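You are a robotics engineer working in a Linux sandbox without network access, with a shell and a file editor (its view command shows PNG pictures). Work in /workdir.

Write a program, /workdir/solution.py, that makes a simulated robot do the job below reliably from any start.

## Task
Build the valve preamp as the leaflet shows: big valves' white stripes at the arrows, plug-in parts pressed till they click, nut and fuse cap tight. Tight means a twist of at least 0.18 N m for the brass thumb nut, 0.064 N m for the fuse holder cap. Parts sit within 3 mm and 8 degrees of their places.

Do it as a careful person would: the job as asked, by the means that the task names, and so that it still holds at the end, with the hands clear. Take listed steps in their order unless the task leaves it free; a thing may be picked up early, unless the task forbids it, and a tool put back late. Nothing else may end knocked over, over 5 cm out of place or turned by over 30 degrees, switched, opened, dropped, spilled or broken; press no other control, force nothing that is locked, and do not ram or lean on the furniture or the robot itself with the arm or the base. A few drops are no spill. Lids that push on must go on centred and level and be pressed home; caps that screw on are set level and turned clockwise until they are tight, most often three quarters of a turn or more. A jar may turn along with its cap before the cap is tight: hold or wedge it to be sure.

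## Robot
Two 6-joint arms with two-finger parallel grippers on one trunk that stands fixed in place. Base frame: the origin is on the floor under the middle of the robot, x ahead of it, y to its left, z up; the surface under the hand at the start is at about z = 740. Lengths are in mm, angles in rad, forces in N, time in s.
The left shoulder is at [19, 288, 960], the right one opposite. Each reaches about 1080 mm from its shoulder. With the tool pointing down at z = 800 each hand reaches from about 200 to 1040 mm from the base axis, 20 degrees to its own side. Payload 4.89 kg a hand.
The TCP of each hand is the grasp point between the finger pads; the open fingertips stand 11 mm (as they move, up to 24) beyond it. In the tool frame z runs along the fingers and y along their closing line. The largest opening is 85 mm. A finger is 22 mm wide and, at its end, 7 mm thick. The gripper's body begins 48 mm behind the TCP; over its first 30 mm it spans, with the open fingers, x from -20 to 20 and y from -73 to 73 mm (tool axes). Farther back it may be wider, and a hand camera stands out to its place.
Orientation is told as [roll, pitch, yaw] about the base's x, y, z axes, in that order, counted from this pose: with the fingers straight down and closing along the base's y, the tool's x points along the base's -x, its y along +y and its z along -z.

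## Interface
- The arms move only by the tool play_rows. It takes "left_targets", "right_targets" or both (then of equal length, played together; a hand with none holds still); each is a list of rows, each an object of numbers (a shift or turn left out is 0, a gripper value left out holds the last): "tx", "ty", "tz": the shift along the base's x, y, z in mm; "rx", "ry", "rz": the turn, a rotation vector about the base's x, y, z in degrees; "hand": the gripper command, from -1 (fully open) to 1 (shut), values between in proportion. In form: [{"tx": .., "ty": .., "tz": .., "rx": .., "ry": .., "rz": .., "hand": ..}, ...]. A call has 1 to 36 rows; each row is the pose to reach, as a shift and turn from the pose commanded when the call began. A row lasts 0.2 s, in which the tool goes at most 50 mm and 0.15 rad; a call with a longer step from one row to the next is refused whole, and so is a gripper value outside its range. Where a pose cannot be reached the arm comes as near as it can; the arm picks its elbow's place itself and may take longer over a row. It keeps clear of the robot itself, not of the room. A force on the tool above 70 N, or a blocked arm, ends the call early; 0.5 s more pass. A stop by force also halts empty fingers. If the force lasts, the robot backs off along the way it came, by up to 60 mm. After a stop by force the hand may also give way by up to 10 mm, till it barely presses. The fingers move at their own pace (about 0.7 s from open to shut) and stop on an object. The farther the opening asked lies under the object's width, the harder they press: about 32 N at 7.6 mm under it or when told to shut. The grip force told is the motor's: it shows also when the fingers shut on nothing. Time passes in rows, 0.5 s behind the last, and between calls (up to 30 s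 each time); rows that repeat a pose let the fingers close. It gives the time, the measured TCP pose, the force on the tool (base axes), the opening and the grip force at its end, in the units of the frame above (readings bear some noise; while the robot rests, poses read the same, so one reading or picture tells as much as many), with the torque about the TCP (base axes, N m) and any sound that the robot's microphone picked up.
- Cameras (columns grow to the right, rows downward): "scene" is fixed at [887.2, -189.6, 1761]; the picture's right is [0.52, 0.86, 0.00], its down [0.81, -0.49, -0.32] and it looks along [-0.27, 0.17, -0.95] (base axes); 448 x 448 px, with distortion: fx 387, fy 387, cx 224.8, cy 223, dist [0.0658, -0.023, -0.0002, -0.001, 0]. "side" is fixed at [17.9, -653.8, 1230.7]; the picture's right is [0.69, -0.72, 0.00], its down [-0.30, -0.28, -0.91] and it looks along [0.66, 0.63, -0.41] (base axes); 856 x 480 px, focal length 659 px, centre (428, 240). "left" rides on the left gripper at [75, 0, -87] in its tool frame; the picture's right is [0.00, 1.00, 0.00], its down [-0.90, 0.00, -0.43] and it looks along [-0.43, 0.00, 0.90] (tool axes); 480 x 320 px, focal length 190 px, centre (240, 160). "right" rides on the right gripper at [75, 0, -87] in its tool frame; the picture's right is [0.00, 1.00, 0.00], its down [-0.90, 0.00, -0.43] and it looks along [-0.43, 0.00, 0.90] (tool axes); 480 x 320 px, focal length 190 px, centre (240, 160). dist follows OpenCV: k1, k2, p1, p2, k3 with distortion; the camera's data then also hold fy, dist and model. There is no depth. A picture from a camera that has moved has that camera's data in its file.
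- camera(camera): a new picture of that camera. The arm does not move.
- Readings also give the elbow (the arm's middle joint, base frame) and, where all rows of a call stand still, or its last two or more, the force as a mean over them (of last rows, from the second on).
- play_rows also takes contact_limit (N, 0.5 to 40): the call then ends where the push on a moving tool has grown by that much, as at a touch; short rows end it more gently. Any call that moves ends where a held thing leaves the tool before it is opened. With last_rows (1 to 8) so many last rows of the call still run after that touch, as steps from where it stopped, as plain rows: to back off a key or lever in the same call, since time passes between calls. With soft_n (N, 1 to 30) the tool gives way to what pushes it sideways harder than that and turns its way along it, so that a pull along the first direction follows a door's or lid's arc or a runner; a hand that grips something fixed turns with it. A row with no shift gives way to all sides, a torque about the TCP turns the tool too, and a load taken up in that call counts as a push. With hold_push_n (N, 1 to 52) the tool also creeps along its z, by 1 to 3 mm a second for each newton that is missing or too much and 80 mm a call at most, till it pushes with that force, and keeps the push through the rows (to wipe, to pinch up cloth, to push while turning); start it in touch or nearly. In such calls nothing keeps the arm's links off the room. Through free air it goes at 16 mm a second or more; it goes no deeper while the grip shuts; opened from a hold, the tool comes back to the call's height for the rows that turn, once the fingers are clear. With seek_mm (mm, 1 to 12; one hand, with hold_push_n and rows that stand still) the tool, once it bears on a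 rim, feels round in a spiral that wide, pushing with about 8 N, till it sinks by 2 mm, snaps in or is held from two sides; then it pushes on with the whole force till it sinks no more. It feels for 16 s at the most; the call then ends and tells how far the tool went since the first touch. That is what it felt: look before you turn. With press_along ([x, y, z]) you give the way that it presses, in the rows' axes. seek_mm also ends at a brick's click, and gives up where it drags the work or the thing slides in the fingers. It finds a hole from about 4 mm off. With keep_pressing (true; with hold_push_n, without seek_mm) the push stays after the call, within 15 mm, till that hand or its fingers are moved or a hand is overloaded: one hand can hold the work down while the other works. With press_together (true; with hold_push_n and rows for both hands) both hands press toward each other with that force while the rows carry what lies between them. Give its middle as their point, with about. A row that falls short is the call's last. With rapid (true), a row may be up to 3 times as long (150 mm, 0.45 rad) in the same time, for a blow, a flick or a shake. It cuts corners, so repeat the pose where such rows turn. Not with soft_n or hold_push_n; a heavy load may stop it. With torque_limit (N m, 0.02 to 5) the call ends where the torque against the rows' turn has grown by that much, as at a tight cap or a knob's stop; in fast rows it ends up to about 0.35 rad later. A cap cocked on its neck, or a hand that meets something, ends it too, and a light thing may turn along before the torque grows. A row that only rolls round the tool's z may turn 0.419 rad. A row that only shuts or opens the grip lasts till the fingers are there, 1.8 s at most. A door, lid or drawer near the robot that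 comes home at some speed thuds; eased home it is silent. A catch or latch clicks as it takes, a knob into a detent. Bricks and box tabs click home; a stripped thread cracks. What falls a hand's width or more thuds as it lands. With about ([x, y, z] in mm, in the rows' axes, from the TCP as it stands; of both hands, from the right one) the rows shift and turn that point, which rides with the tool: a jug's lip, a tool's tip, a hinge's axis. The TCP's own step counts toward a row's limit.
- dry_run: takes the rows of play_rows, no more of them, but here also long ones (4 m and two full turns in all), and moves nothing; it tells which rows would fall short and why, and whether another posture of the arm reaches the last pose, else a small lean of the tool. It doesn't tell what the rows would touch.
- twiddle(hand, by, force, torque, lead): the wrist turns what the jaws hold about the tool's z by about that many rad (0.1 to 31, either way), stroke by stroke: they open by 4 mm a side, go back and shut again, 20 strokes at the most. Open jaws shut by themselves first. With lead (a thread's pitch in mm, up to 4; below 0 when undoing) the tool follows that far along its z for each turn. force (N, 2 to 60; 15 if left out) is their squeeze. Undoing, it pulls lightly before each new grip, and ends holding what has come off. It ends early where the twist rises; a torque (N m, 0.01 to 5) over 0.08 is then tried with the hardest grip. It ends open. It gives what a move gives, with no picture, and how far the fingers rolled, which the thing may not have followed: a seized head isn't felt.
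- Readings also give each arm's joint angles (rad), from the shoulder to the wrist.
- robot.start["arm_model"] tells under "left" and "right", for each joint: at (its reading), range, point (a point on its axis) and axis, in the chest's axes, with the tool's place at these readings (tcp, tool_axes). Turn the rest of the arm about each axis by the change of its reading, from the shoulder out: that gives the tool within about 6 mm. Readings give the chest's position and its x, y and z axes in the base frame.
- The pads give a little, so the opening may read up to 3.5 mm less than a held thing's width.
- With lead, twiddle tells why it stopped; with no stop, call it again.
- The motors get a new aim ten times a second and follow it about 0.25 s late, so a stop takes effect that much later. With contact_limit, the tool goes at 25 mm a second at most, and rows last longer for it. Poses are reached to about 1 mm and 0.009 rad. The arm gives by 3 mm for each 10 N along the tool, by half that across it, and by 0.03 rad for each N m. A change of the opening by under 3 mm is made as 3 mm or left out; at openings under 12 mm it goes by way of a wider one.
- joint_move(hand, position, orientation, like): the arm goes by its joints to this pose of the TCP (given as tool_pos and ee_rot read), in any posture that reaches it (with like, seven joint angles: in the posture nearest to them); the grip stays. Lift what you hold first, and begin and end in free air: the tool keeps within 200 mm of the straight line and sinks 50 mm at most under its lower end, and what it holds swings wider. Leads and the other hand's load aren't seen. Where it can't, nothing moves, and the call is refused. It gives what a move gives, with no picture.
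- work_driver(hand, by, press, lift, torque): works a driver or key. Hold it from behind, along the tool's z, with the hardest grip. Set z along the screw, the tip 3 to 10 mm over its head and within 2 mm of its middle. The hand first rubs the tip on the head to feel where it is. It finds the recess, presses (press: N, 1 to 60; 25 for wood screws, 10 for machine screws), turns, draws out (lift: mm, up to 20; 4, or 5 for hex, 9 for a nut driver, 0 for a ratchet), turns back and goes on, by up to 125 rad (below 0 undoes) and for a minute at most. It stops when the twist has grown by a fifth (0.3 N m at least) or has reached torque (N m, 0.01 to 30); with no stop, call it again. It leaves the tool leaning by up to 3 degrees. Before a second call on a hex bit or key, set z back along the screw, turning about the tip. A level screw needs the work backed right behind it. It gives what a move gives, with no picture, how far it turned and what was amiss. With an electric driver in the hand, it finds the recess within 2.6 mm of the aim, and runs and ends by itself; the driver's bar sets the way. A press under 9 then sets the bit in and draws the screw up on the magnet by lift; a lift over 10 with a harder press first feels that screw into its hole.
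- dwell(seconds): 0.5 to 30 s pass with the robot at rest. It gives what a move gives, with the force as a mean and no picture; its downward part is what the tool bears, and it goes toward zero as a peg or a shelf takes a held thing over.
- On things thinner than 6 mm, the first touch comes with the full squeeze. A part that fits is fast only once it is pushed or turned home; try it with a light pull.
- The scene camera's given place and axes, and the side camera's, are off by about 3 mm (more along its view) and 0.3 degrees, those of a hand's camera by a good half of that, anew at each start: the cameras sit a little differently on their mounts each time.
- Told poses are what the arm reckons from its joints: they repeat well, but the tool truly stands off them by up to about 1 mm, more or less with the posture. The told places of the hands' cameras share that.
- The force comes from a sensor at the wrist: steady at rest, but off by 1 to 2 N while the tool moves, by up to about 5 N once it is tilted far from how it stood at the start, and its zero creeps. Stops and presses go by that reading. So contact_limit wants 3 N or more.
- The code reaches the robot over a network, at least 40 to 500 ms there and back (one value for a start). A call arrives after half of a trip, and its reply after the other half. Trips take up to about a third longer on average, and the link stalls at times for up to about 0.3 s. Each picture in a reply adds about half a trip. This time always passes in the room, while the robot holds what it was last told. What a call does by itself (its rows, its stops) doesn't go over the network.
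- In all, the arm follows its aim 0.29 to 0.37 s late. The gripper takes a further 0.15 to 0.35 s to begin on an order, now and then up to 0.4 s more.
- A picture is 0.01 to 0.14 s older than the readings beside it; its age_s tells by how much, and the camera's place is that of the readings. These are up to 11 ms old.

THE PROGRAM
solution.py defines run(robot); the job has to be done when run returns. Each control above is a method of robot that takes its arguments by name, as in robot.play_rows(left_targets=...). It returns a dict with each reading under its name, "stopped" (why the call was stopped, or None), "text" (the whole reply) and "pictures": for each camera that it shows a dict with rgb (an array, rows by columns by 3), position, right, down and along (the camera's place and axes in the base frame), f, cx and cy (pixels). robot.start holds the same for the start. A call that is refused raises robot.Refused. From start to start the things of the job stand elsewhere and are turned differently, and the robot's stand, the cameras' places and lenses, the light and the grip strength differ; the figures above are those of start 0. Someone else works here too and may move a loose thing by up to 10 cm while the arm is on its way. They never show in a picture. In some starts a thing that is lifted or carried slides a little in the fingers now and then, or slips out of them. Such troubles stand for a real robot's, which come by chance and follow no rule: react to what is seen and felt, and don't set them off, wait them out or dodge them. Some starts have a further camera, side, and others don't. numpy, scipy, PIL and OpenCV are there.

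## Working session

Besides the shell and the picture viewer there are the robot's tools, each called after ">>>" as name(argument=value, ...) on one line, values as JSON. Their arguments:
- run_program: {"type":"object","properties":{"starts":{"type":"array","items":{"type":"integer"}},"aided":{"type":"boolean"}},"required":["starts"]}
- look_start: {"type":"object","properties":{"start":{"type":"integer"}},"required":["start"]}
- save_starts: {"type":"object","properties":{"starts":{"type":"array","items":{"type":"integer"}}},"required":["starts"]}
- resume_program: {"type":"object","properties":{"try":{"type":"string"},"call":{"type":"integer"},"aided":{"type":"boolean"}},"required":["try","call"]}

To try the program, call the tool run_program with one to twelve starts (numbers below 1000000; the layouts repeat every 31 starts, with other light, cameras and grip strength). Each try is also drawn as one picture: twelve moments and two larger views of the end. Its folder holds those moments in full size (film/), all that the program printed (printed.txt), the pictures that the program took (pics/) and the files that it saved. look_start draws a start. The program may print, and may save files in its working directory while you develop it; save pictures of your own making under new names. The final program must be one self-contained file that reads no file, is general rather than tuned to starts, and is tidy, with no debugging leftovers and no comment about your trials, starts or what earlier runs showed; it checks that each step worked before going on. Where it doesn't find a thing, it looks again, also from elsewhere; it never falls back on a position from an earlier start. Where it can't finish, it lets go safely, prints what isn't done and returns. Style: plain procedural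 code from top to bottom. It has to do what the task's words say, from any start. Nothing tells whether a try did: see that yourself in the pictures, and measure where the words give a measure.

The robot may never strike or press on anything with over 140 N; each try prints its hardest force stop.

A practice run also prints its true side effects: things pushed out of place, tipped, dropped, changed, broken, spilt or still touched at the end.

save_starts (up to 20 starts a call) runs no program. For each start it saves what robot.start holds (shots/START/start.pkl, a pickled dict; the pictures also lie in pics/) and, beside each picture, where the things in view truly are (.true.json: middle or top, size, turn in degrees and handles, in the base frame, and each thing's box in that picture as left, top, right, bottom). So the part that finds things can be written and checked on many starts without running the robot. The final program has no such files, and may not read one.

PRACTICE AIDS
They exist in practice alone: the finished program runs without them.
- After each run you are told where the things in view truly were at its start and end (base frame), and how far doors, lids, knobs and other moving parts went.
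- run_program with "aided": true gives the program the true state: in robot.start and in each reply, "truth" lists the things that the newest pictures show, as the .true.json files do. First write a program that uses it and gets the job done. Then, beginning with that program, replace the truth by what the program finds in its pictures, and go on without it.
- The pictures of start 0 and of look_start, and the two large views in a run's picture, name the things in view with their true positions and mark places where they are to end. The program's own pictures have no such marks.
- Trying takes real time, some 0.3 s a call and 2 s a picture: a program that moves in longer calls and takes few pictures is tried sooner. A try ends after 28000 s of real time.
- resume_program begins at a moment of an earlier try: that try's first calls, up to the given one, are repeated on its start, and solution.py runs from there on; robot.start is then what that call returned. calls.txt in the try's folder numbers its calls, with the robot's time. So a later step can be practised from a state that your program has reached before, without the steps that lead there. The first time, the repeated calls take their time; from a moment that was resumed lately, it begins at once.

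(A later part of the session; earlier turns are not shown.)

```bash
cd /workdir; cat src/10_base.py src/20_pictures.py
```

```text
"""Builds the valve preamp with two arms. Lengths are in mm, angles in rad, forces in N."""
from types import SimpleNamespace

import cv2
import numpy as np
from scipy.spatial import cKDTree
from scipy.spatial.transform import Rotation

HANDS = ("left", "right")
OTHER = {"left": "right", "right": "left"}
OUTWARD = {"left": 1, "right": -1}
UP = np.array([0.0, 0.0, 1.0])
TOOL_DOWN = np.diag([-1.0, 1.0, -1.0])
CAMERA_IN_TOOL = np.array([75.0, 0.0, -87.0])
FULL_OPENING = 85.0
TABLE_Z, MAT_Z, DECK_Z = 740.0, 749.0, 797.0

cell = SimpleNamespace()
Trouble = RuntimeError


# ---------------------------------------------------------------- geometry

def norm(v):
    return np.linalg.norm(v, axis=-1)


def unit(v):
    v = np.asarray(v, float)
    return v / (norm(v)[..., None] + 1e-12)


def turn(rotation_vector):
    return cv2.Rodrigues(np.asarray(rotation_vector, float))[0]


def turn_between(a, b):
    return Rotation.from_matrix(b @ a.T).as_rotvec()


def heading(angle):
    return np.array([np.cos(angle), np.sin(angle), 0.0])


def wrap(angle):
    return (angle + np.pi) % (2 * np.pi) - np.pi


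def frame(z, x=(0.6, 0.8, 0.01)):
    """Axes with the given z, and with x as near to the given one as can be."""
    z = unit(z)
    x = unit(x - z * np.dot(x, z))
    return np.column_stack([x, np.cross(z, x), z])


def placed(pose, points):
    """Points of a level thing with the pose (x, y, z, yaw), in the base frame."""
    return np.asarray(points, float) @ turn(UP * pose[3]).T + pose[:3]


def local(pose, points):
    return (points - pose[:3]) @ turn(UP * pose[3])


def lattice(*ranges):
    return np.stack(np.meshgrid(*ranges, indexing="ij"), -1).astype(float)


def box_surface(low, high, gap):
    points = lattice(*(np.linspace(a, b, int(np.ceil((b - a) / gap)) + 1) for a, b in zip(low, high))).reshape(-1, 3)
    return points[(np.isclose(points, low) | np.isclose(points, high)).any(1)]


# ---------------------------------------------------------------- the arms

def tool_pose(hand):
    angles = cell.reading[hand + "_ee_rot"]
    return np.array(cell.reading[hand + "_tool_pos"], float), Rotation.from_euler("xyz", angles).as_matrix() @ TOOL_DOWN


def opening_of(hand):
    return cell.reading[hand + "_gripper_width"]


def joints_of(hand):
    return np.delete(cell.reading[hand + "_joint angles"], 2)


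def forward(hand, joints):
    """The tool's position and axes at these joint angles, and a point and the axis of each joint."""
    model = cell.robot.start["arm_model"][hand]
    rot, shift = np.array(cell.reading["chest axes"], float).T, np.array(cell.reading["chest position"], float)
    points, axes = [], []
    for angle, i in zip(joints, (0, 1, 3, 4, 5, 6)):
        point, axis = np.array(model["point"][i]), unit(model["axis"][i])
        points.append(rot @ point + shift)
        axes.append(rot @ axis)
        rot = rot @ turn(axis * (angle - model["at"][i]))
        shift = points[-1] - rot @ point
    return rot @ model["tcp"] + shift, rot @ np.array(model["tool_axes"]).T, np.array(points), np.array(axes)


def inverse(hand, position, rot):
    """Joint angles for a tool pose with the elbow up, and whether the arm reaches it with something to spare."""
    joints = np.array([0.0, 0.3, 1.5, 1.8, np.pi / 2, 0.0])
    away = position - forward(hand, joints)[2][0]
    joints[0] = -OUTWARD[hand] * np.arctan2(away[1], away[0]) - 0.25
    twist = forward(hand, joints)[1].T @ rot
    joints[5] = -OUTWARD[hand] * np.arctan2(twist[1, 0] - twist[0, 1], twist[0, 0] + twist[1, 1])
    for _ in range(40):
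        at, at_rot, points, axes = forward(hand, joints)
        error = np.r_[(position - at) / 300, turn_between(at_rot, rot)]
        if norm(error) < 1e-4:
            break
        jacobian = np.hstack([np.cross(axes, at - points) / 300, axes]).T
        step = jacobian.T @ np.linalg.solve(jacobian @ jacobian.T + 1e-3 * np.eye(6), error)
        joints += step / max(1, np.abs(step).max() / 0.4)
    joints[5] = wrap(joints[5])
    low, high = np.delete(cell.robot.start["arm_model"][hand]["range"], 2, 0).T
    spare = np.array([0.1, 0.1, 0.25, 0.1, 0.1, 0.03])
    return joints, norm(error) < 1e-3 and (joints > low + spare).all() and (joints < high - spare).all()


def as_row(shift=(0, 0, 0), rotation=(0, 0, 0), opening=None):
    row = dict(zip(("tx", "ty", "tz", "rx", "ry", "rz"), map(float, np.r_[shift, np.degrees(rotation)])))
    if opening is not None:
        row["hand"] = float(np.clip(1 - 2 * opening / FULL_OPENING, -1, 1))
    return row


def play(rows, **options):
    cell.reading = cell.robot.play_rows(**{hand + "_targets": rows[hand] for hand in rows}, **options)
    return cell.reading["stopped"]


def way_to(hand, position, rot):
    """The tool's pose along a straight way, turning in the direction that the wrist's range allows."""
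    start, start_rot = tool_pose(hand)
    rotation = turn_between(start_rot, rot)
    first = joints_of(hand)
    last = inverse(hand, position, rot)[0] if norm(rotation) > 0.15 else None

    def pose_at(share):
        if last is None or share >= 1:
            return start + (position - start) * share, turn(rotation * share) @ start_rot
        return start + (position - start) * share, forward(hand, first + (last - first) * share)[1]
    return pose_at


def rows_to(targets, opening=None, pace=1.0):
    ways = {hand: way_to(hand, np.asarray(position, float), rot) for hand, (position, rot) in targets.items()}
    count = 1
    for way in ways.values():
        poses = [way(share) for share in np.linspace(0, 1, 9)]
        steps = [max(norm(b[0] - a[0]) / 60, norm(turn_between(a[1], b[1])) / 0.3) for a, b in zip(poses, poses[1:])]
        count = min(34, max(count, int(np.ceil(8 * max(steps) / pace))))
    shares = list(np.arange(1, count + 1) / count) + [1.0]
    rows = {}
    for hand, way in ways.items():
        start, start_rot = tool_pose(hand)
        rows[hand] = [as_row(at - start, turn_between(start_rot, rot), opening) for at, rot in map(way, shares)]
    return rows


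def move(targets, opening=None, pace=1.0):
    """Take one or both hands straight to their poses through free air; tell whether they got there."""
    play(rows_to(targets, opening, pace), rapid=True)
    return all(norm(tool_pose(hand)[0] - position) < 5 and norm(turn_between(tool_pose(hand)[1], rot)) < 0.05
               for hand, (position, rot) in targets.items())


def park(hand):
    position, rot = tool_pose(hand)
    goal = np.array([430.0, 520.0 * OUTWARD[hand], 1060.0])
    if norm(position - goal) > 20:
        if position[2] < 980:
            move({hand: (np.r_[position[:2], 1000], rot)})
        move({hand: (goal, TOOL_DOWN)})


# ---------------------------------------------------------------- the gripper's shape

def fingertip(opening):
    """How far the fingertips stand beyond the TCP at this opening."""
    return np.sqrt(57.5 ** 2 - (opening / 2 - 5.7) ** 2) - 33


def finger_links(opening):
    """Pads and links as bars: both ends (y, z), half the thickness and half the width (x)."""
    side, tip = opening / 2, fingertip(opening)
    swing = np.arcsin((side - 5.7) / 57.5) - 0.7
    inner, outer = (side + 7.5, tip - 45), (side + 25, tip - 51.5)
    elbow = (30.6 + 31.7 * np.cos(swing + 0.12), -83.5 - 31.7 * np.sin(swing + 0.12))
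    bars = [((side + 3.6, tip), (side + 3.6, tip - 38), 3.6, 11), ((side + 7, tip - 18), (side + 14, tip - 46), 4, 8),
            ((side + 2, tip - 43), (side + 31, tip - 51), 6, 13.5), ((12.7, -77), inner, 6, 19.5),
            (elbow, outer, 6, 13.5)]
    return [((s * a[0], a[1]), (s * b[0], b[1]), thick, wide) for a, b, thick, wide in bars for s in (-1, 1)]


def bar_surface(a, b, thick, wide, gap):
    along = np.r_[0, np.subtract(b, a)]
    points = box_surface((-wide, -thick, 0), (wide, thick, norm(along)), gap)
    return points @ frame(along, (1, 0, 0)).T + np.r_[0, a]


# ---------------------------------------------------------------- pictures

def make_view(picture, hand=None):
    """A picture with its camera, its edge strengths and the pixels that the hand's own fingers leave free."""
    image = cv2.GaussianBlur(picture["rgb"].astype(np.float32), (0, 0), 0.7)
    level = cv2.GaussianBlur(image.mean(2), (0, 0), 6) + 25
    dx, dy = cv2.Scharr(image, cv2.CV_32F, 1, 0) / 32, cv2.Scharr(image, cv2.CV_32F, 0, 1) / 32
    xx, xy, yy = ((a * b).mean(2) / level ** 2 for a, b in ((dx, dx), (dx, dy), (dy, dy)))
    told = np.array(picture["position"], float), np.array([picture[k] for k in ("right", "down", "along")], float)
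    view = dict(image=image, edges=np.dstack([xx - yy, 2 * xy, xx + yy]), told=told, eye=told[0], axes=told[1],
                focal=picture["f"], centre=np.array([picture["cx"], picture["cy"]]) - 0.5, hand=hand,
                free=np.ones(level.shape, np.float32))
    if hand:
        view = remount(view, cell.mount[hand])
        hide_fingers(view, hand)
    return view


def look(hand):
    return make_view(cell.robot.camera(camera=hand)["pictures"][hand], hand)


def remount(view, mount):
    """The view with its camera shifted and turned on its mount by these six small amounts."""
    eye, axes = view["told"]
    return dict(view, eye=eye + mount[:3] @ axes, axes=turn(mount[3:]) @ axes)


def project(view, points):
    ahead = (points - view["eye"]) @ view["axes"].T
    return view["centre"] + view["focal"] * ahead[..., :2] / np.maximum(ahead[..., 2:], 1)


def sample(image, pixels, how=cv2.INTER_LINEAR):
    return cv2.remap(image, np.clip(pixels, -9, 9999).astype(np.float32), None, how)


def paint(image, view, points, value):
    """Fill the convex outline of these points."""
    pixels = np.clip(project(view, points), -2000, 2000)
    cv2.fillConvexPoly(image, cv2.convexHull(np.round(pixels * 8).astype(np.int32)), value, shift=3)


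def hide_fingers(view, hand):
    position, rot = tool_pose(hand)
    for a, b, thick, wide in finger_links(opening_of(hand)):
        paint(view["free"], view, bar_surface(a, b, thick + 1, wide + 1, 99) @ rot.T + position, 0)
    if view["hand"] == hand:
        view["free"] = cv2.erode(view["free"], np.ones((5, 5)))
        view["free"][283:] = 0


def circle(middle, radius, count):
    """Edge points of a level circle, their directions and their weights."""
    outward = np.array([heading(a) for a in np.arange(count) * 2 * np.pi / count])
    return middle + radius * outward, np.cross(UP, outward), np.ones(count)


def line(a, b, count):
    a, b = np.asarray(a, float), np.asarray(b, float)
    return a + np.outer((np.arange(count) + 0.5) / count, b - a), np.tile(unit(b - a), (count, 1)), np.ones(count)


def rectangle(half_length, half_width, z, gap):
    corners = np.array([[-1, -1, 1], [1, -1, 1], [1, 1, 1], [-1, 1, 1]]) * [half_length, half_width, z]
    return [line(a, b, int(norm(b - a) / gap)) for a, b in zip(corners, np.roll(corners, 1, 0))]


def joined(edges):
    return [np.concatenate(column) for column in zip(*edges)]


def edges_near(view, points, directions, reach):
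    """For each model edge point: its pixel, its normal, and the offsets and strengths of picture edges along that."""
    pixels = project(view, points)
    normals = unit(project(view, points + 0.1 * directions) - pixels)[:, ::-1] * [1, -1]
    span = np.ceil(2 * reach + 1)
    offsets = np.arange(-span, span + 0.1, 0.5)
    tensor = sample(view["edges"], pixels[:, None] + offsets[:, None] * normals[:, None], cv2.INTER_CUBIC)
    nx, ny = normals[:, :1], normals[:, 1:]
    slope = np.sqrt(np.maximum(tensor[..., 0] * (nx ** 2 - ny ** 2) + tensor[..., 1] * 2 * nx * ny, 0))
    before, here, after = slope[:, :-2], slope[:, 1:-1], slope[:, 2:]
    peak = (here > before) & (here >= after)
    places = offsets[1:-1] + peak * 0.25 * (before - after) / np.minimum(before - 2 * here + after, -1e-9)
    aligned = np.clip(here ** 2 / (np.abs(tensor[:, 1:-1, 2]) + 1e-6), 0, 1)
    return pixels, normals, places, peak * here ** 2 / (here ** 2 + 0.04 ** 2) * aligned ** 2


def fit_edges(model, guess, spread, reaches=(4, 2.5, 1.5, 1, 0.7)):
    """Adjust some numbers until a model's edges lie on those in the pictures.

    model(numbers) lists (view, points, directions, weights). Gives the numbers and the share of edges that were found.
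    """
    numbers, spread = np.array(guess, float), np.array(spread, float)
    nudges = np.minimum(spread, 1) * 0.01
    for reach in reaches:
        nudged = [model(numbers + nudge) for nudge in np.diag(nudges)]
        columns = []
        for i, (view, points, directions, weights) in enumerate(model(numbers)):
            pixels, normals, places, strengths = edges_near(view, points, directions, reach)
            slopes = np.stack([((project(*other[i][:2]) - pixels) * normals).sum(1) for other in nudged], 1) / nudges
            columns.append((slopes, places, strengths, weights * sample(view["free"], pixels[None])[0]))
        slopes, places, strengths, weights = joined(columns)
        step = np.zeros(len(numbers))
        for _ in range(4):
            pull = strengths * np.exp(-0.5 * ((places - (slopes @ step)[:, None]) / reach) ** 2)
            total = pull.sum(1)
            weighted = slopes.T * weights * total / (total + 0.15) / max(reach, 1) ** 2
            step = np.linalg.solve(weighted @ slopes + np.diag(spread ** -2),
                                   weighted @ ((pull * places).sum(1) / (total + 1e-9)) + (guess - numbers) / spread ** 2)
        numbers += step
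    found = (strengths * np.exp(-0.5 * ((places - (slopes @ step)[:, None]) / 0.7) ** 2)).max(1)
    return numbers, found @ weights / (weights.sum() + 1)
```

```bash
cd /workdir; cat src/30_bench.py src/40_parts.py
```

```text
# ---------------------------------------------------------------- chassis and mat

CHASSIS_HALF, MAT_HALF = (150.0, 85.0), (421.0, 163.0)
SITES = dict(bolt=(-100, 43), rect=(-20, 45), out1=(45, 45), out2=(108, 45), filter1=(-68, -35), filter2=(-21, -35),
             input1=(28, -35), input2=(77, -35), fuse=(-120, -40), gain=(124, -40))
SOCKET_RIMS = [(("rect", "out1", "out2"), 11, 16.5), (("rect", "out1", "out2"), 10.3, 4.2),
               (("filter1", "filter2"), 10.3, 15.7), (("input1", "input2"), 7.4, 11.8), (("input1", "input2"), 6.4, 6.2)]
CHASSIS_EDGES = joined(rectangle(149.6, 84.6, -3, 7.5) + [
    circle(np.r_[SITES[site], height], radius, int(1.5 * radius)) for sites, height, radius in SOCKET_RIMS for site in sites])
MAT_EDGES = joined(rectangle(*MAT_HALF, 0, 15))


def redness(image):
    return np.clip((image[..., 0] / (image[..., 1:].max(-1) + 8) - 1.35) * 5, -1, 1)


def greyness(image):
    """Above zero on the blue-grey mat and on the chassis that stands on it, below zero on the wood around it."""
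    blue = image[..., 2]
    return np.maximum(np.where((blue > 40) & (blue < 190), np.clip((blue / (image[..., 0] + 8) - 0.78) * 10, -1, 1), -0.5),
                      redness(image))


def find_rectangle(views, colour, half, near, within, gap):
    """Pose of the level rectangle near a point, and at its height, that has this colour inside and not around it."""
    steps = np.arange(-within - half[0] - 40, within + half[0] + 40, gap)
    ground = lattice(steps, steps, [0])[:, :, 0] + near
    too_far = norm(ground - near) > within
    votes, seen = np.zeros((2,) + ground.shape[:2], np.float32)
    for view in views:
        pixels = project(view, ground)
        votes += sample(colour(view["image"]) * view["free"], pixels)
        seen += sample(view["free"], pixels)
    votes /= seen + 0.3
    best, middle = (-np.inf, None), (-steps[0] / gap,) * 2
    inner, outer = (tuple(int((h + rim) / gap) * 2 + 1 for h in half[::-1]) for rim in (0, 25))
    for degrees in np.arange(-180, 0, 2.0):
        turned = cv2.warpAffine(votes, cv2.getRotationMatrix2D(middle, -degrees, 1), votes.shape)
        score = 2 * cv2.boxFilter(turned, -1, inner, normalize=False) - cv2.boxFilter(turned, -1, outer, normalize=False)
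        score[too_far] = -np.inf
        i, j = np.unravel_index(score.argmax(), score.shape)
        if score[i, j] > best[0]:
            yaw = np.radians(degrees)
            best = score[i, j], np.r_[placed(np.r_[near, yaw], [steps[i], steps[j], 0]), yaw]
    return best[1]


def edges_at(edges, pose):
    return placed(pose, edges[0]), edges[1] @ turn(UP * pose[3]).T, edges[2]


def fit_chassis(views, hand=None):
    """Find the chassis anew in these views, and with it how this hand's camera sits on its mount."""
    rough = find_rectangle(views, redness, CHASSIS_HALF, np.r_[cell.chassis[:2], DECK_Z], 200, 3)
    mount = cell.mount[views[0]["hand"]]
    spread = np.r_[4, 4, 1, 0.03, np.array([2, 2, 2, 0.005, 0.005, 0.005]) * (1 if hand else 0.01)]
    fits = [fit_edges(lambda x: [(remount(view, x[4:]), *edges_at(CHASSIS_EDGES, x[:4])) for view in views],
                      np.r_[rough + [0, 0, 0, flip], mount], spread, (6, 4, 2.5, 1.5, 1, 0.7)) for flip in (0, np.pi)]
    numbers, found = max(fits, key=lambda fit: fit[1])
    if found > 0.35:
        cell.chassis = numbers[:4]
        cell.mount[views[0]["hand"]] = numbers[4:]
    return found > 0.35


def looking_pose(hand, below, side, height):
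    """A reachable upright pose with the camera on this side of the tool and as nearly over a point as can be."""
    rot = frame(-UP, side)
    position = np.r_[below[:2], height] - CAMERA_IN_TOOL[0] * rot[:, 0]
    easy = np.array([500, 150 * OUTWARD[hand], height])
    for _ in range(12):
        for swing in (0, 0.2):
            if inverse(hand, position, turn(UP * swing) @ rot)[1]:
                return position, turn(UP * swing) @ rot
        position = position + 25 * unit(easy - position)
    return easy, TOOL_DOWN


def calibrate(hand):
    """Look at the chassis with the wrist turned three ways, to find both it and the camera's mount."""
    park(OTHER[hand])
    for height in (915, 960, 1020):
        views = []
        for swing in (1.5, 0, -1.5):
            side = -heading(cell.mat[3] + np.pi / 2 + swing)
            move({hand: looking_pose(hand, cell.chassis[:3] + 75 * side, side, height)}, FULL_OPENING)
            views.append(look(hand))
        if fit_chassis(views, hand):
            return views
    raise Trouble("the chassis was not found")


def survey_views(height):
    """Pictures from rows of places over the mat and around it; each hand takes its own half."""
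    views, along = [], heading(cell.mat[3])
    for row, v in enumerate((-130, 10, 150)):
        for u in np.linspace(0, 450, 6)[::1 if row % 2 else -1]:
            side = along if row % 2 else -along
            spots = {"left": u - 490, "right": u + 30}
            move({hand: looking_pose(hand, placed(cell.mat, [spots[hand], v, 0]), side, height) for hand in HANDS}, FULL_OPENING)
            views += [look(hand) for hand in HANDS]
    return views


def find_bench():
    """Find the chassis and the mat, and calibrate both hand cameras."""
    views = [make_view(picture, name if name in HANDS else None)
             for name, picture in cell.robot.start["pictures"].items() if name != "side"]
    cell.chassis = find_rectangle(views, redness, CHASSIS_HALF, np.array([600, 0, DECK_Z]), 450, 5)
    cell.mat = find_rectangle(views, greyness, MAT_HALF, np.r_[cell.chassis[:2], MAT_Z], 200, 8)
    for hand in HANDS:
        views += calibrate(hand)
    cell.mat = find_rectangle(views, greyness, MAT_HALF, np.r_[cell.chassis[:2], MAT_Z], 200, 5)
    park("right")


# ---------------------------------------------------------------- the parts

# Each part is round about its axis. Sections from its foot up: heights, radii, colour,
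# and how plainly the lower rim, the sides and the upper rim show as edges.
SECTIONS = dict(
    pad=[(0, 4, 28, 28, "black", 1, 0, 1)],
    transformer=[(0, 7, 24, 29, "copper", 0.5, 1, 0), (7, 23, 29, 29, "copper", 0.5, 1, 0.3), (23, 30, 29, 24, "copper", 0, 1, 0.5)],
    disc=[(0, 3, 25, 25, "steel", 0.5, 0, 1), (3, 6, 11, 11, "steel", 0, 0, 0.5)],
    nut=[(0, 5, 7.5, 7.5, "brass", 0, 0, 0), (5, 13, 12.7, 12.7, "brass", 1, 1, 1)],
    fuse=[(0, 6, 3.1, 3.1, "steel", 1, 1, 1), (6, 26, 3, 3, "glass", 0, 0.5, 0), (26, 32, 3.1, 3.1, "steel", 1, 1, 3)],
    cap=[(0, 23, 11.3, 11.3, "black", 1, 1, 1), (23, 24, 7.5, 7.5, "steel", 0, 0, 1)],
    rectifier=[(0, 11, 9, 9, "glass", 0, 0, 0), (11, 32, 15.4, 15.4, "brown", 1, 2, 1), (32, 68, 14.5, 21, "glass", 0, 0.7, 0),
               (68, 85, 21, 14, "glass", 0, 0.7, 0), (85, 104, 14, 11, "glass", 0, 1, 0.7)],
    output=[(0, 11, 9, 9, "glass", 0, 0, 0), (11, 32, 15.4, 15.4, "black", 1, 2, 1), (32, 84, 14.2, 14.2, "glass", 0, 1, 0.5),
            (84, 90, 14.2, 9, "glass", 0, 1, 0.5)],
    capacitor=[(0, 43, 12.4, 12.4, "blue", 1, 1, 0.5), (43, 44, 10.5, 10.5, "steel", 0, 0, 1)],
    small=[(0, 6, 6, 6, "glass", 0, 0, 0), (6, 48, 10.4, 10.4, "glass", 0.5, 1, 0.5), (48, 56, 10.4, 4, "glass", 0, 1, 0.5)],
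    shield=[(0, 62, 14.4, 14.4, "steel", 1, 1, 1)],
    knob=[(0, 18, 15, 15, "cream", 1, 1, 0.7), (18, 19, 13, 13, "brass", 0, 0, 1)])
HOLES = dict(pad=11, transformer=12, disc=3.7, nut=2.8, shield=6)
LENGTH = {kind: sections[-1][1] for kind, sections in SECTIONS.items()}
RADIUS = {kind: max(max(section[2:4]) for section in sections) for kind, sections in SECTIONS.items()}


def make_part(kind, middle, axis):
    return SimpleNamespace(kind=kind, middle=np.array(middle, float), axis=unit(axis), fitted=False)


def along_part(part, height):
    """The point of a part's axis at this height over its foot."""
    return part.middle + (height - LENGTH[part.kind] / 2) * part.axis


def radius_at(kind, height):
    return max([r0 + (r1 - r0) * (height - h0) / (h1 - h0) for h0, h1, r0, r1, *_ in SECTIONS[kind] if h0 <= height <= h1] + [0])


def outline(part, eye):
    """The edges that a part shows to a camera: points, directions and weights."""
    foot, axis = along_part(part, 0), part.axis
    eye_height = (eye - foot) @ axis
    near, sideways, _ = frame(axis, eye - foot + 1e-3).T
    distance = (eye - foot) @ near + 1e-6
    angles = (np.arange(16) + 0.5) * np.pi / 8
    outward = np.outer(np.cos(angles), near) + np.outer(np.sin(angles), sideways)
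    around, length, edges = np.cross(axis, outward), LENGTH[part.kind], []
    for h0, h1, r0, r1, _, lower, sides, upper in SECTIONS[part.kind]:
        horizon = (r0 + (r1 - r0) / (h1 - h0) * (eye_height - h0)) / distance
        for height, radius, weight, end_on in ((h0, r0, lower, eye_height < h0 < 8), (h1, r1, upper, eye_height > h1 > length - 8)):
            if weight:
                shown = end_on | (np.cos(angles) > horizon)
                edges.append((foot + height * axis + radius * outward, around, weight * radius / 10 * shown))
        if sides and abs(horizon) < 1:
            for sign in (-1, 1):
                out = horizon * near + sign * np.sqrt(1 - horizon ** 2) * sideways
                points, directions, weights = line(foot + h0 * axis + r0 * out, foot + h1 * axis + r1 * out, 2 + int(h1 - h0) // 8)
                foreshortening = distance / np.hypot(distance, eye_height - (h0 + h1) / 2)
                edges.append((points, directions, weights * sides * (h1 - h0) / 4 / len(points) * foreshortening))
    if part.kind in HOLES and eye_height > length:
        edges.append((foot + length * axis + HOLES[part.kind] * outward, around, np.full(16, HOLES[part.kind] / 10)))
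    points, directions, weights = joined(edges)
    return points[weights > 0], directions[weights > 0], weights[weights > 0]


def views_of(point, views, count):
    """The nearest views that have this point in the picture."""
    showing = [view for view in views if sample(view["free"], project(view, point)[None, None])[0, 0] > 0.5]
    return sorted(showing, key=lambda view: norm(view["eye"] - point))[:count]


def refine(part, views, spread, lean, reaches=(2.5, 1.5, 1, 0.7)):
    """The part shifted and tilted so that its outline fits the pictures, and the share of its edges that were found."""
    outlines = [outline(part, view["eye"]) for view in views]
    tilts = frame(part.axis)[:, :2]

    def model(x):
        rot = turn(tilts @ x[3:])
        return [(view, (points - part.middle) @ rot.T + part.middle + x[:3], directions @ rot.T, weights)
                for view, (points, directions, weights) in zip(views, outlines)]
    x, found = fit_edges(model, np.zeros(5), np.r_[spread, lean, lean], reaches)
    return make_part(part.kind, part.middle + x[:3], turn(tilts @ x[3:]) @ part.axis), found
```

```bash
cd /workdir; cat dev/off.py dev/gt.py dev/hook.py dev/x7.py dev/t4.py dev/t5.py build.py dev/sheet.py; ls runs runs/011_start66 shots | head -120; nproc; free -m
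```

```text
import sys,pickle,json,time,glob,os; sys.path.insert(0,'/workdir/dev')
os.system('python3 /workdir/build.py')
import sol; from sol import *
def boot(start):
    cell.robot=SimpleNamespace(start=start); cell.reading=start; cell.mount={h:np.zeros(6) for h in HANDS}
def truth0(s):
    out={}
    for f in glob.glob('/workdir/shots/%d/pics/*.true.json'%s):
        for t in json.load(open(f))['things']: out[(t['name'],tuple(t['centre']))]=t
    return list(out.values())
def save(name,im): cv2.imwrite('/workdir/tmp/'+name,np.clip(im,0,255).astype(np.uint8)[...,::-1] if im.ndim==3 else np.clip(im,0,255).astype(np.uint8))
def tile(ims,cols):
    ims=list(ims)
    while len(ims)%cols: ims.append(ims[0]*0)
    return np.vstack([np.hstack(ims[i:i+cols]) for i in range(0,len(ims),cols)])
NAMES={'rubber transformer pad':'pad','ring transformer':'transformer','steel clamp disc':'disc','brass thumb nut':'nut','cartridge fuse':'fuse','fuse holder cap':'cap','rectifier valve':'rectifier','output valve':'output','filter capacitor':'capacitor','small input valve':'small','valve shield':'shield','large gain knob':'knob'}
def sdirs(): return sorted([d for d in glob.glob('/workdir/runs/*') if os.path.exists(d+'/bench.pkl')],key=lambda d:int(d.split('start')[-1]))
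def load_view(f):
    d=pickle.load(open(f,'rb')); cell.reading=d['read']; h=list(d['pictures'])[0]; v=make_view(d['pictures'][h],h); v['truth']=d['truth']; return v
def load_run(d):
    boot(pickle.load(open(d+'/start.pkl','rb'))); b=pickle.load(open(d+'/bench.pkl','rb')); cell.mount=b['mount']; cell.chassis=b['chassis']; cell.mat=b['mat']
    return [load_view(f) for f in sorted(glob.glob(d+'/v*.pkl'))[:42]]
def raw_truth(V):
    out=[]
    for v in V:
        for t in v['truth'] or []:
            if t['name'] in NAMES:
                out=[o for o in out if not(o['name']==t['name'] and norm(np.subtract(o['centre'],t['centre']))<15)]+[t]
    return out
def crop(v,p,parts=(),size=130,px=200,colours=None):
    c=project(v,p); s=px/(size*v['focal']/((p-v['eye'])@v['axes'][2])); M=np.array([[s,0,px/2-s*c[0]],[0,s,px/2-s*c[1]]])
    im=cv2.warpAffine(v['image'].astype(np.float32),M,(px,px),flags=cv2.INTER_CUBIC); im=(np.clip(im,0,255)/255)**.75*255
    for k,q in enumerate(parts):
        for u in (project(v,outline(q,v['eye'])[0])-c)*s+px/2: cv2.circle(im,(int(round(u[0])),int(round(u[1]))),1,(colours or [(0,255,0)]*99)[k],-1)
    return im
from off import *
for d in sdirs():
    if os.path.exists(d+'/gt.pkl') and len(sys.argv)<2: continue
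    V=load_run(d); G=[]; txt=''
    for t in raw_truth(V):
        k=NAMES[t['name']]; c=np.array(t['centre']); W=views_of(c,V,10); tl=np.radians(t['tilt'])
        if t['tilt']<3: p=make_part(k,c,UP); q,f=refine(p,W,[1.5,1.5,1.5],.003)
        else:
            R=[refine(make_part(k,c,heading(a)*np.sin(tl)+UP*np.cos(tl)),W,[.3,.3,.3],.1,(3,2,1)) for a in np.arange(0,6.28,.2618)]
            p=max(R,key=lambda r:r[1])[0]; p.middle=c; q,f=refine(p,W,[1.5,1.5,1.5],.02)
        p.tilt=t['tilt']; p.found=f; p.fit=q; p.yaw=t['yaw']; G.append(p)
        if t['tilt']>=3: txt+=' %s(t%d/%d,dy%d,f%.2f)'%(k[:4],t['tilt'],np.degrees(np.arccos(p.axis[2])),np.degrees(wrap(np.arctan2(p.axis[1],p.axis[0])-np.radians(t['yaw']))),f)
    pickle.dump(G,open(d+'/gt.pkl','wb')); print(d[-2:],len(G),txt)


import pickle as _pk, os as _os, time as _time, traceback as _tb
def log(*a):
    with open('log.txt','a') as f: print(*a,file=f)
class Spy:
    def __init__(s,robot): s.r=robot; s.start=robot.start; s.Refused=robot.Refused; s.n=0; s.truth={}; s.t0=_time.time(); s.pics=0; s.save=True
    def __getattr__(s,name):
        def call(**kw):
            import sys
            who=[f.name for f in _tb.extract_stack()[:-1] if f.name not in('play','<module>','<lambda>','<listcomp>','<dictcomp>')][-3:]
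            r=getattr(s.r,name)(**kw); s.n+=1
            if r.get('truth') is not None: s.last_truth=r['truth']
            if name=='camera':
                if s.save: _pk.dump(dict(pictures=r['pictures'],truth=r.get('truth'),read={k:v for k,v in cell.reading.items() if k not in('pictures','truth')},mount=dict(cell.mount),who=who),open('v%04d.pkl'%s.n,'wb'))
                log(s.n,'camera',kw['camera'],'/'.join(who)); return r
            extra=[l for l in r['text'].split('\n') if not l.startswith(('left_','right_','t:','chest','left joints','right joints','taken','stops so','stopped in'))]
            opts={k:v for k,v in kw.items() if not k.endswith('_targets') and k!='rapid'}
            log(s.n,name if name!='play_rows' else '','/'.join(who),opts or '','t',r.get('t'),'real',round(_time.time()-s.t0),('STOP '+r['stopped'].split(';')[0]) if r.get('stopped') else '',extra or '')
            if 't' in r:
                for h in HANDS:
                    if h+'_targets' in kw or kw.get('hand')==h: log('     ',h[0],r[h+'_tool_pos'],r[h+'_ee_rot'],'F',r[h+'_wrist_force'],'T',r[h+'_torque'],'w',r[h+'_gripper_width'],r[h+'_gripper_force'])
            return r
        return call
def run(robot):
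    cell.robot=Spy(robot); cell.reading=robot.start; cell.mount={h:np.zeros(6) for h in HANDS}
    _pk.dump(robot.start,open('start.pkl','wb'))
    find_bench(); log('bench',cell.chassis.round(3),cell.mat.round(3),cell.mount)
    survey_views(915)
    _pk.dump(dict(chassis=cell.chassis,mat=cell.mat,mount=cell.mount),open('bench.pkl','wb'))
    if int(_os.getcwd().split('start')[-1])%31==23:
        def T(): log('TRUTH',[(t['centre'],t['yaw'],t['tilt']) for t in cell.reading['truth'] if t['name']=='output valve'])
        park('right')
        for name,z,w in (('rubber transformer pad',781,56),('ring transformer',777,57),('brass thumb nut',775,26)):
            p=[t for t in robot.start['truth'] if t['name']==name][0]['centre']
            move({'left':(np.r_[p[:2],900],TOOL_DOWN)},w+14); move({'left':(np.r_[p[:2],z],TOOL_DOWN)},pace=.5); T()
            play({'left':[as_row(opening=w-8)]}); T(); play({'left':[as_row((0,0,5))]*10}); T(); play({'left':[as_row((0,0,-5))]}); play({'left':[as_row(opening=w+14)]}); play({'left':[as_row((0,0,45)),as_row((0,0,90))]}); T()
        move({'right':([583,-195,950],TOOL_DOWN)},50); move({'right':([583,-195,852],TOOL_DOWN)},pace=.5); T(); play({'right':[as_row(opening=20)]}); T(); play({'right':[as_row()]*10}); T()
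from off import *
import collections
E=collections.defaultdict(list)
for d in sdirs():
    for p in pickle.load(open(d+'/gt.pkl','rb')): E[p.kind,p.tilt>40].append(np.r_[p.fit.middle-p.middle,(p.fit.middle-p.middle)@p.axis,p.found])
for k in sorted(E): e=np.array(E[k]); print(k,len(e),'mean',e.mean(0).round(2),'sd',e.std(0).round(2),'minf',e[:,4].min().round(2))
from off import *
print(np.mean([np.r_[pickle.load(open(d+'/bench.pkl','rb'))['chassis'][2],pickle.load(open(d+'/bench.pkl','rb'))['mount'][h]] for d in sdirs() for h in HANDS],0).round(4))
print(np.std([np.r_[pickle.load(open(d+'/bench.pkl','rb'))['chassis'][2],pickle.load(open(d+'/bench.pkl','rb'))['mount'][h]] for d in sdirs() for h in HANDS],0).round(4))
d=[d for d in sdirs() if d.endswith(sys.argv[1])][0]; V=load_run(d); ims=[]
for p in pickle.load(open(d+'/gt.pkl','rb')):
    W=views_of(p.middle,V,9)
    for v in (W[1],W[-1]):
        size=max(LENGTH[p.kind],2*RADIUS[p.kind])*1.25+10
        ims+=[crop(v,p.middle,[],size,160),crop(v,p.middle,[p.fit],size,160)]
save('z.png',tile(ims,12))
import glob,sys
src=''.join(open(f).read() for f in sorted(glob.glob('/workdir/src/*.py')))
open('/workdir/dev/sol.py','w').write(src)
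if len(sys.argv)>1:
    open('/workdir/solution.py','w').write(src+''.join(open(f).read() for f in sys.argv[1:] if f!='final'))
import sys,pickle,cv2,numpy as np
# sheet.py out scale l t r b cols files...
out=sys.argv[1]; s=float(sys.argv[2]); l,t,r,b,cols=map(int,sys.argv[3:8]); ims=[]
for f in sys.argv[8:]:
    im=cv2.imread(f) if f.endswith('png') else list(pickle.load(open(f,'rb'))['pictures'].values())[0]['rgb'][...,::-1]
    im=cv2.resize(np.ascontiguousarray(im[t:b,l:r]),None,fx=s,fy=s,interpolation=cv2.INTER_CUBIC)
    cv2.putText(im,f.split('/')[-1][:-4],(3,14),0,.45,(0,255,255)); ims.append(im)
while len(ims)%cols: ims.append(ims[0]*0)
cv2.imwrite(out,np.vstack([np.hstack(ims[i:i+cols]) for i in range(0,len(ims),cols)]))
runs:
003_start0
004_start0
005_start0
005_start19
005_start3
005_start5
006_start0
007_start0
008_start0
008_start23
008_start3
008_start31
009_start23
009_start54
009_start6
009_start9
010_start62
010_start63
010_start64
010_start65
011_start66
011_start67
011_start68
011_start69
011_start70
011_start71
011_start72
011_start75
011_start77
011_start80
011_start81
011_start85

runs/011_start66:
bench.pkl
calls.txt
film
film.png
gt.pkl
log.txt
pics
printed.txt
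solution.py
start.pkl
v0003.pkl
v0005.pkl
v0007.pkl
v0011.pkl
v0013.pkl
v0015.pkl
v0019.pkl
v0020.pkl
v0022.pkl
v0023.pkl
v0025.pkl
v0026.pkl
v0028.pkl
v0029.pkl
v0031.pkl
v0032.pkl
v0034.pkl
v0035.pkl
v0037.pkl
v0038.pkl
v0040.pkl
v0041.pkl
v0043.pkl
v0044.pkl
v0046.pkl
v0047.pkl
v0049.pkl
v0050.pkl
v0052.pkl
v0053.pkl
v0055.pkl
v0056.pkl
v0058.pkl
v0059.pkl
v0061.pkl
v0062.pkl
v0064.pkl
v0065.pkl
v0067.pkl
v0068.pkl
v0070.pkl
v0071.pkl

shots:
0
1
10
11
12
13
14
15
16
17
18
19
2
20
21
22
23
24
25
26
27
28
29
3
30
4
5
6
7
8
9
2
               total        used        free      shared  buff/cache   available
Mem:            3984         347        3533          13         325        3637
Swap:              0           0           0
```

View /workdir/start0/pics/000_scene.png

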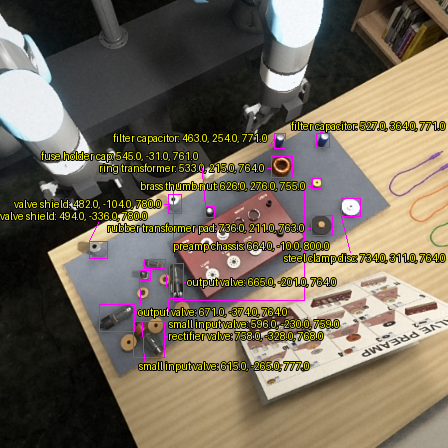

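View /workdir/start0/pics/000_side.png

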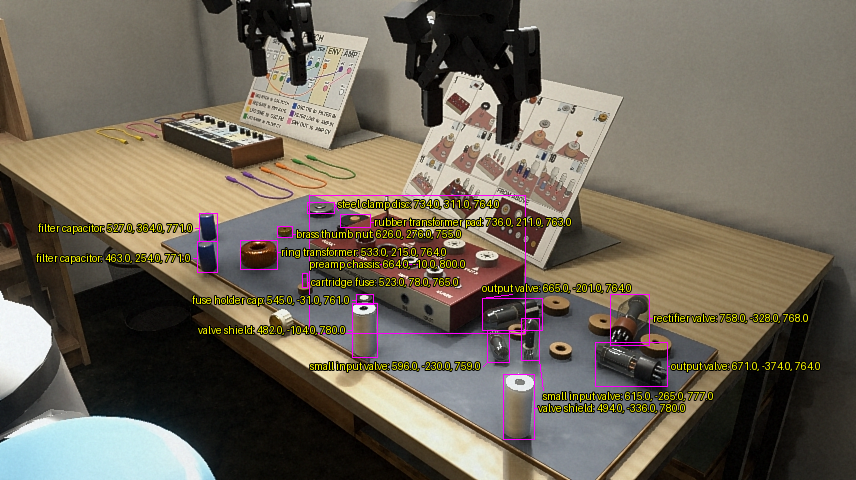

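```bash
cd /workdir; python3 dev/sheet.py tmp/z.png 1 0 0 480 320 4 $(ls runs/010_start62/v*.pkl | sed -n '7,42p' | awk 'NR%3==1 || NR%7==0' | head -16)
```

```text
(no output)
```

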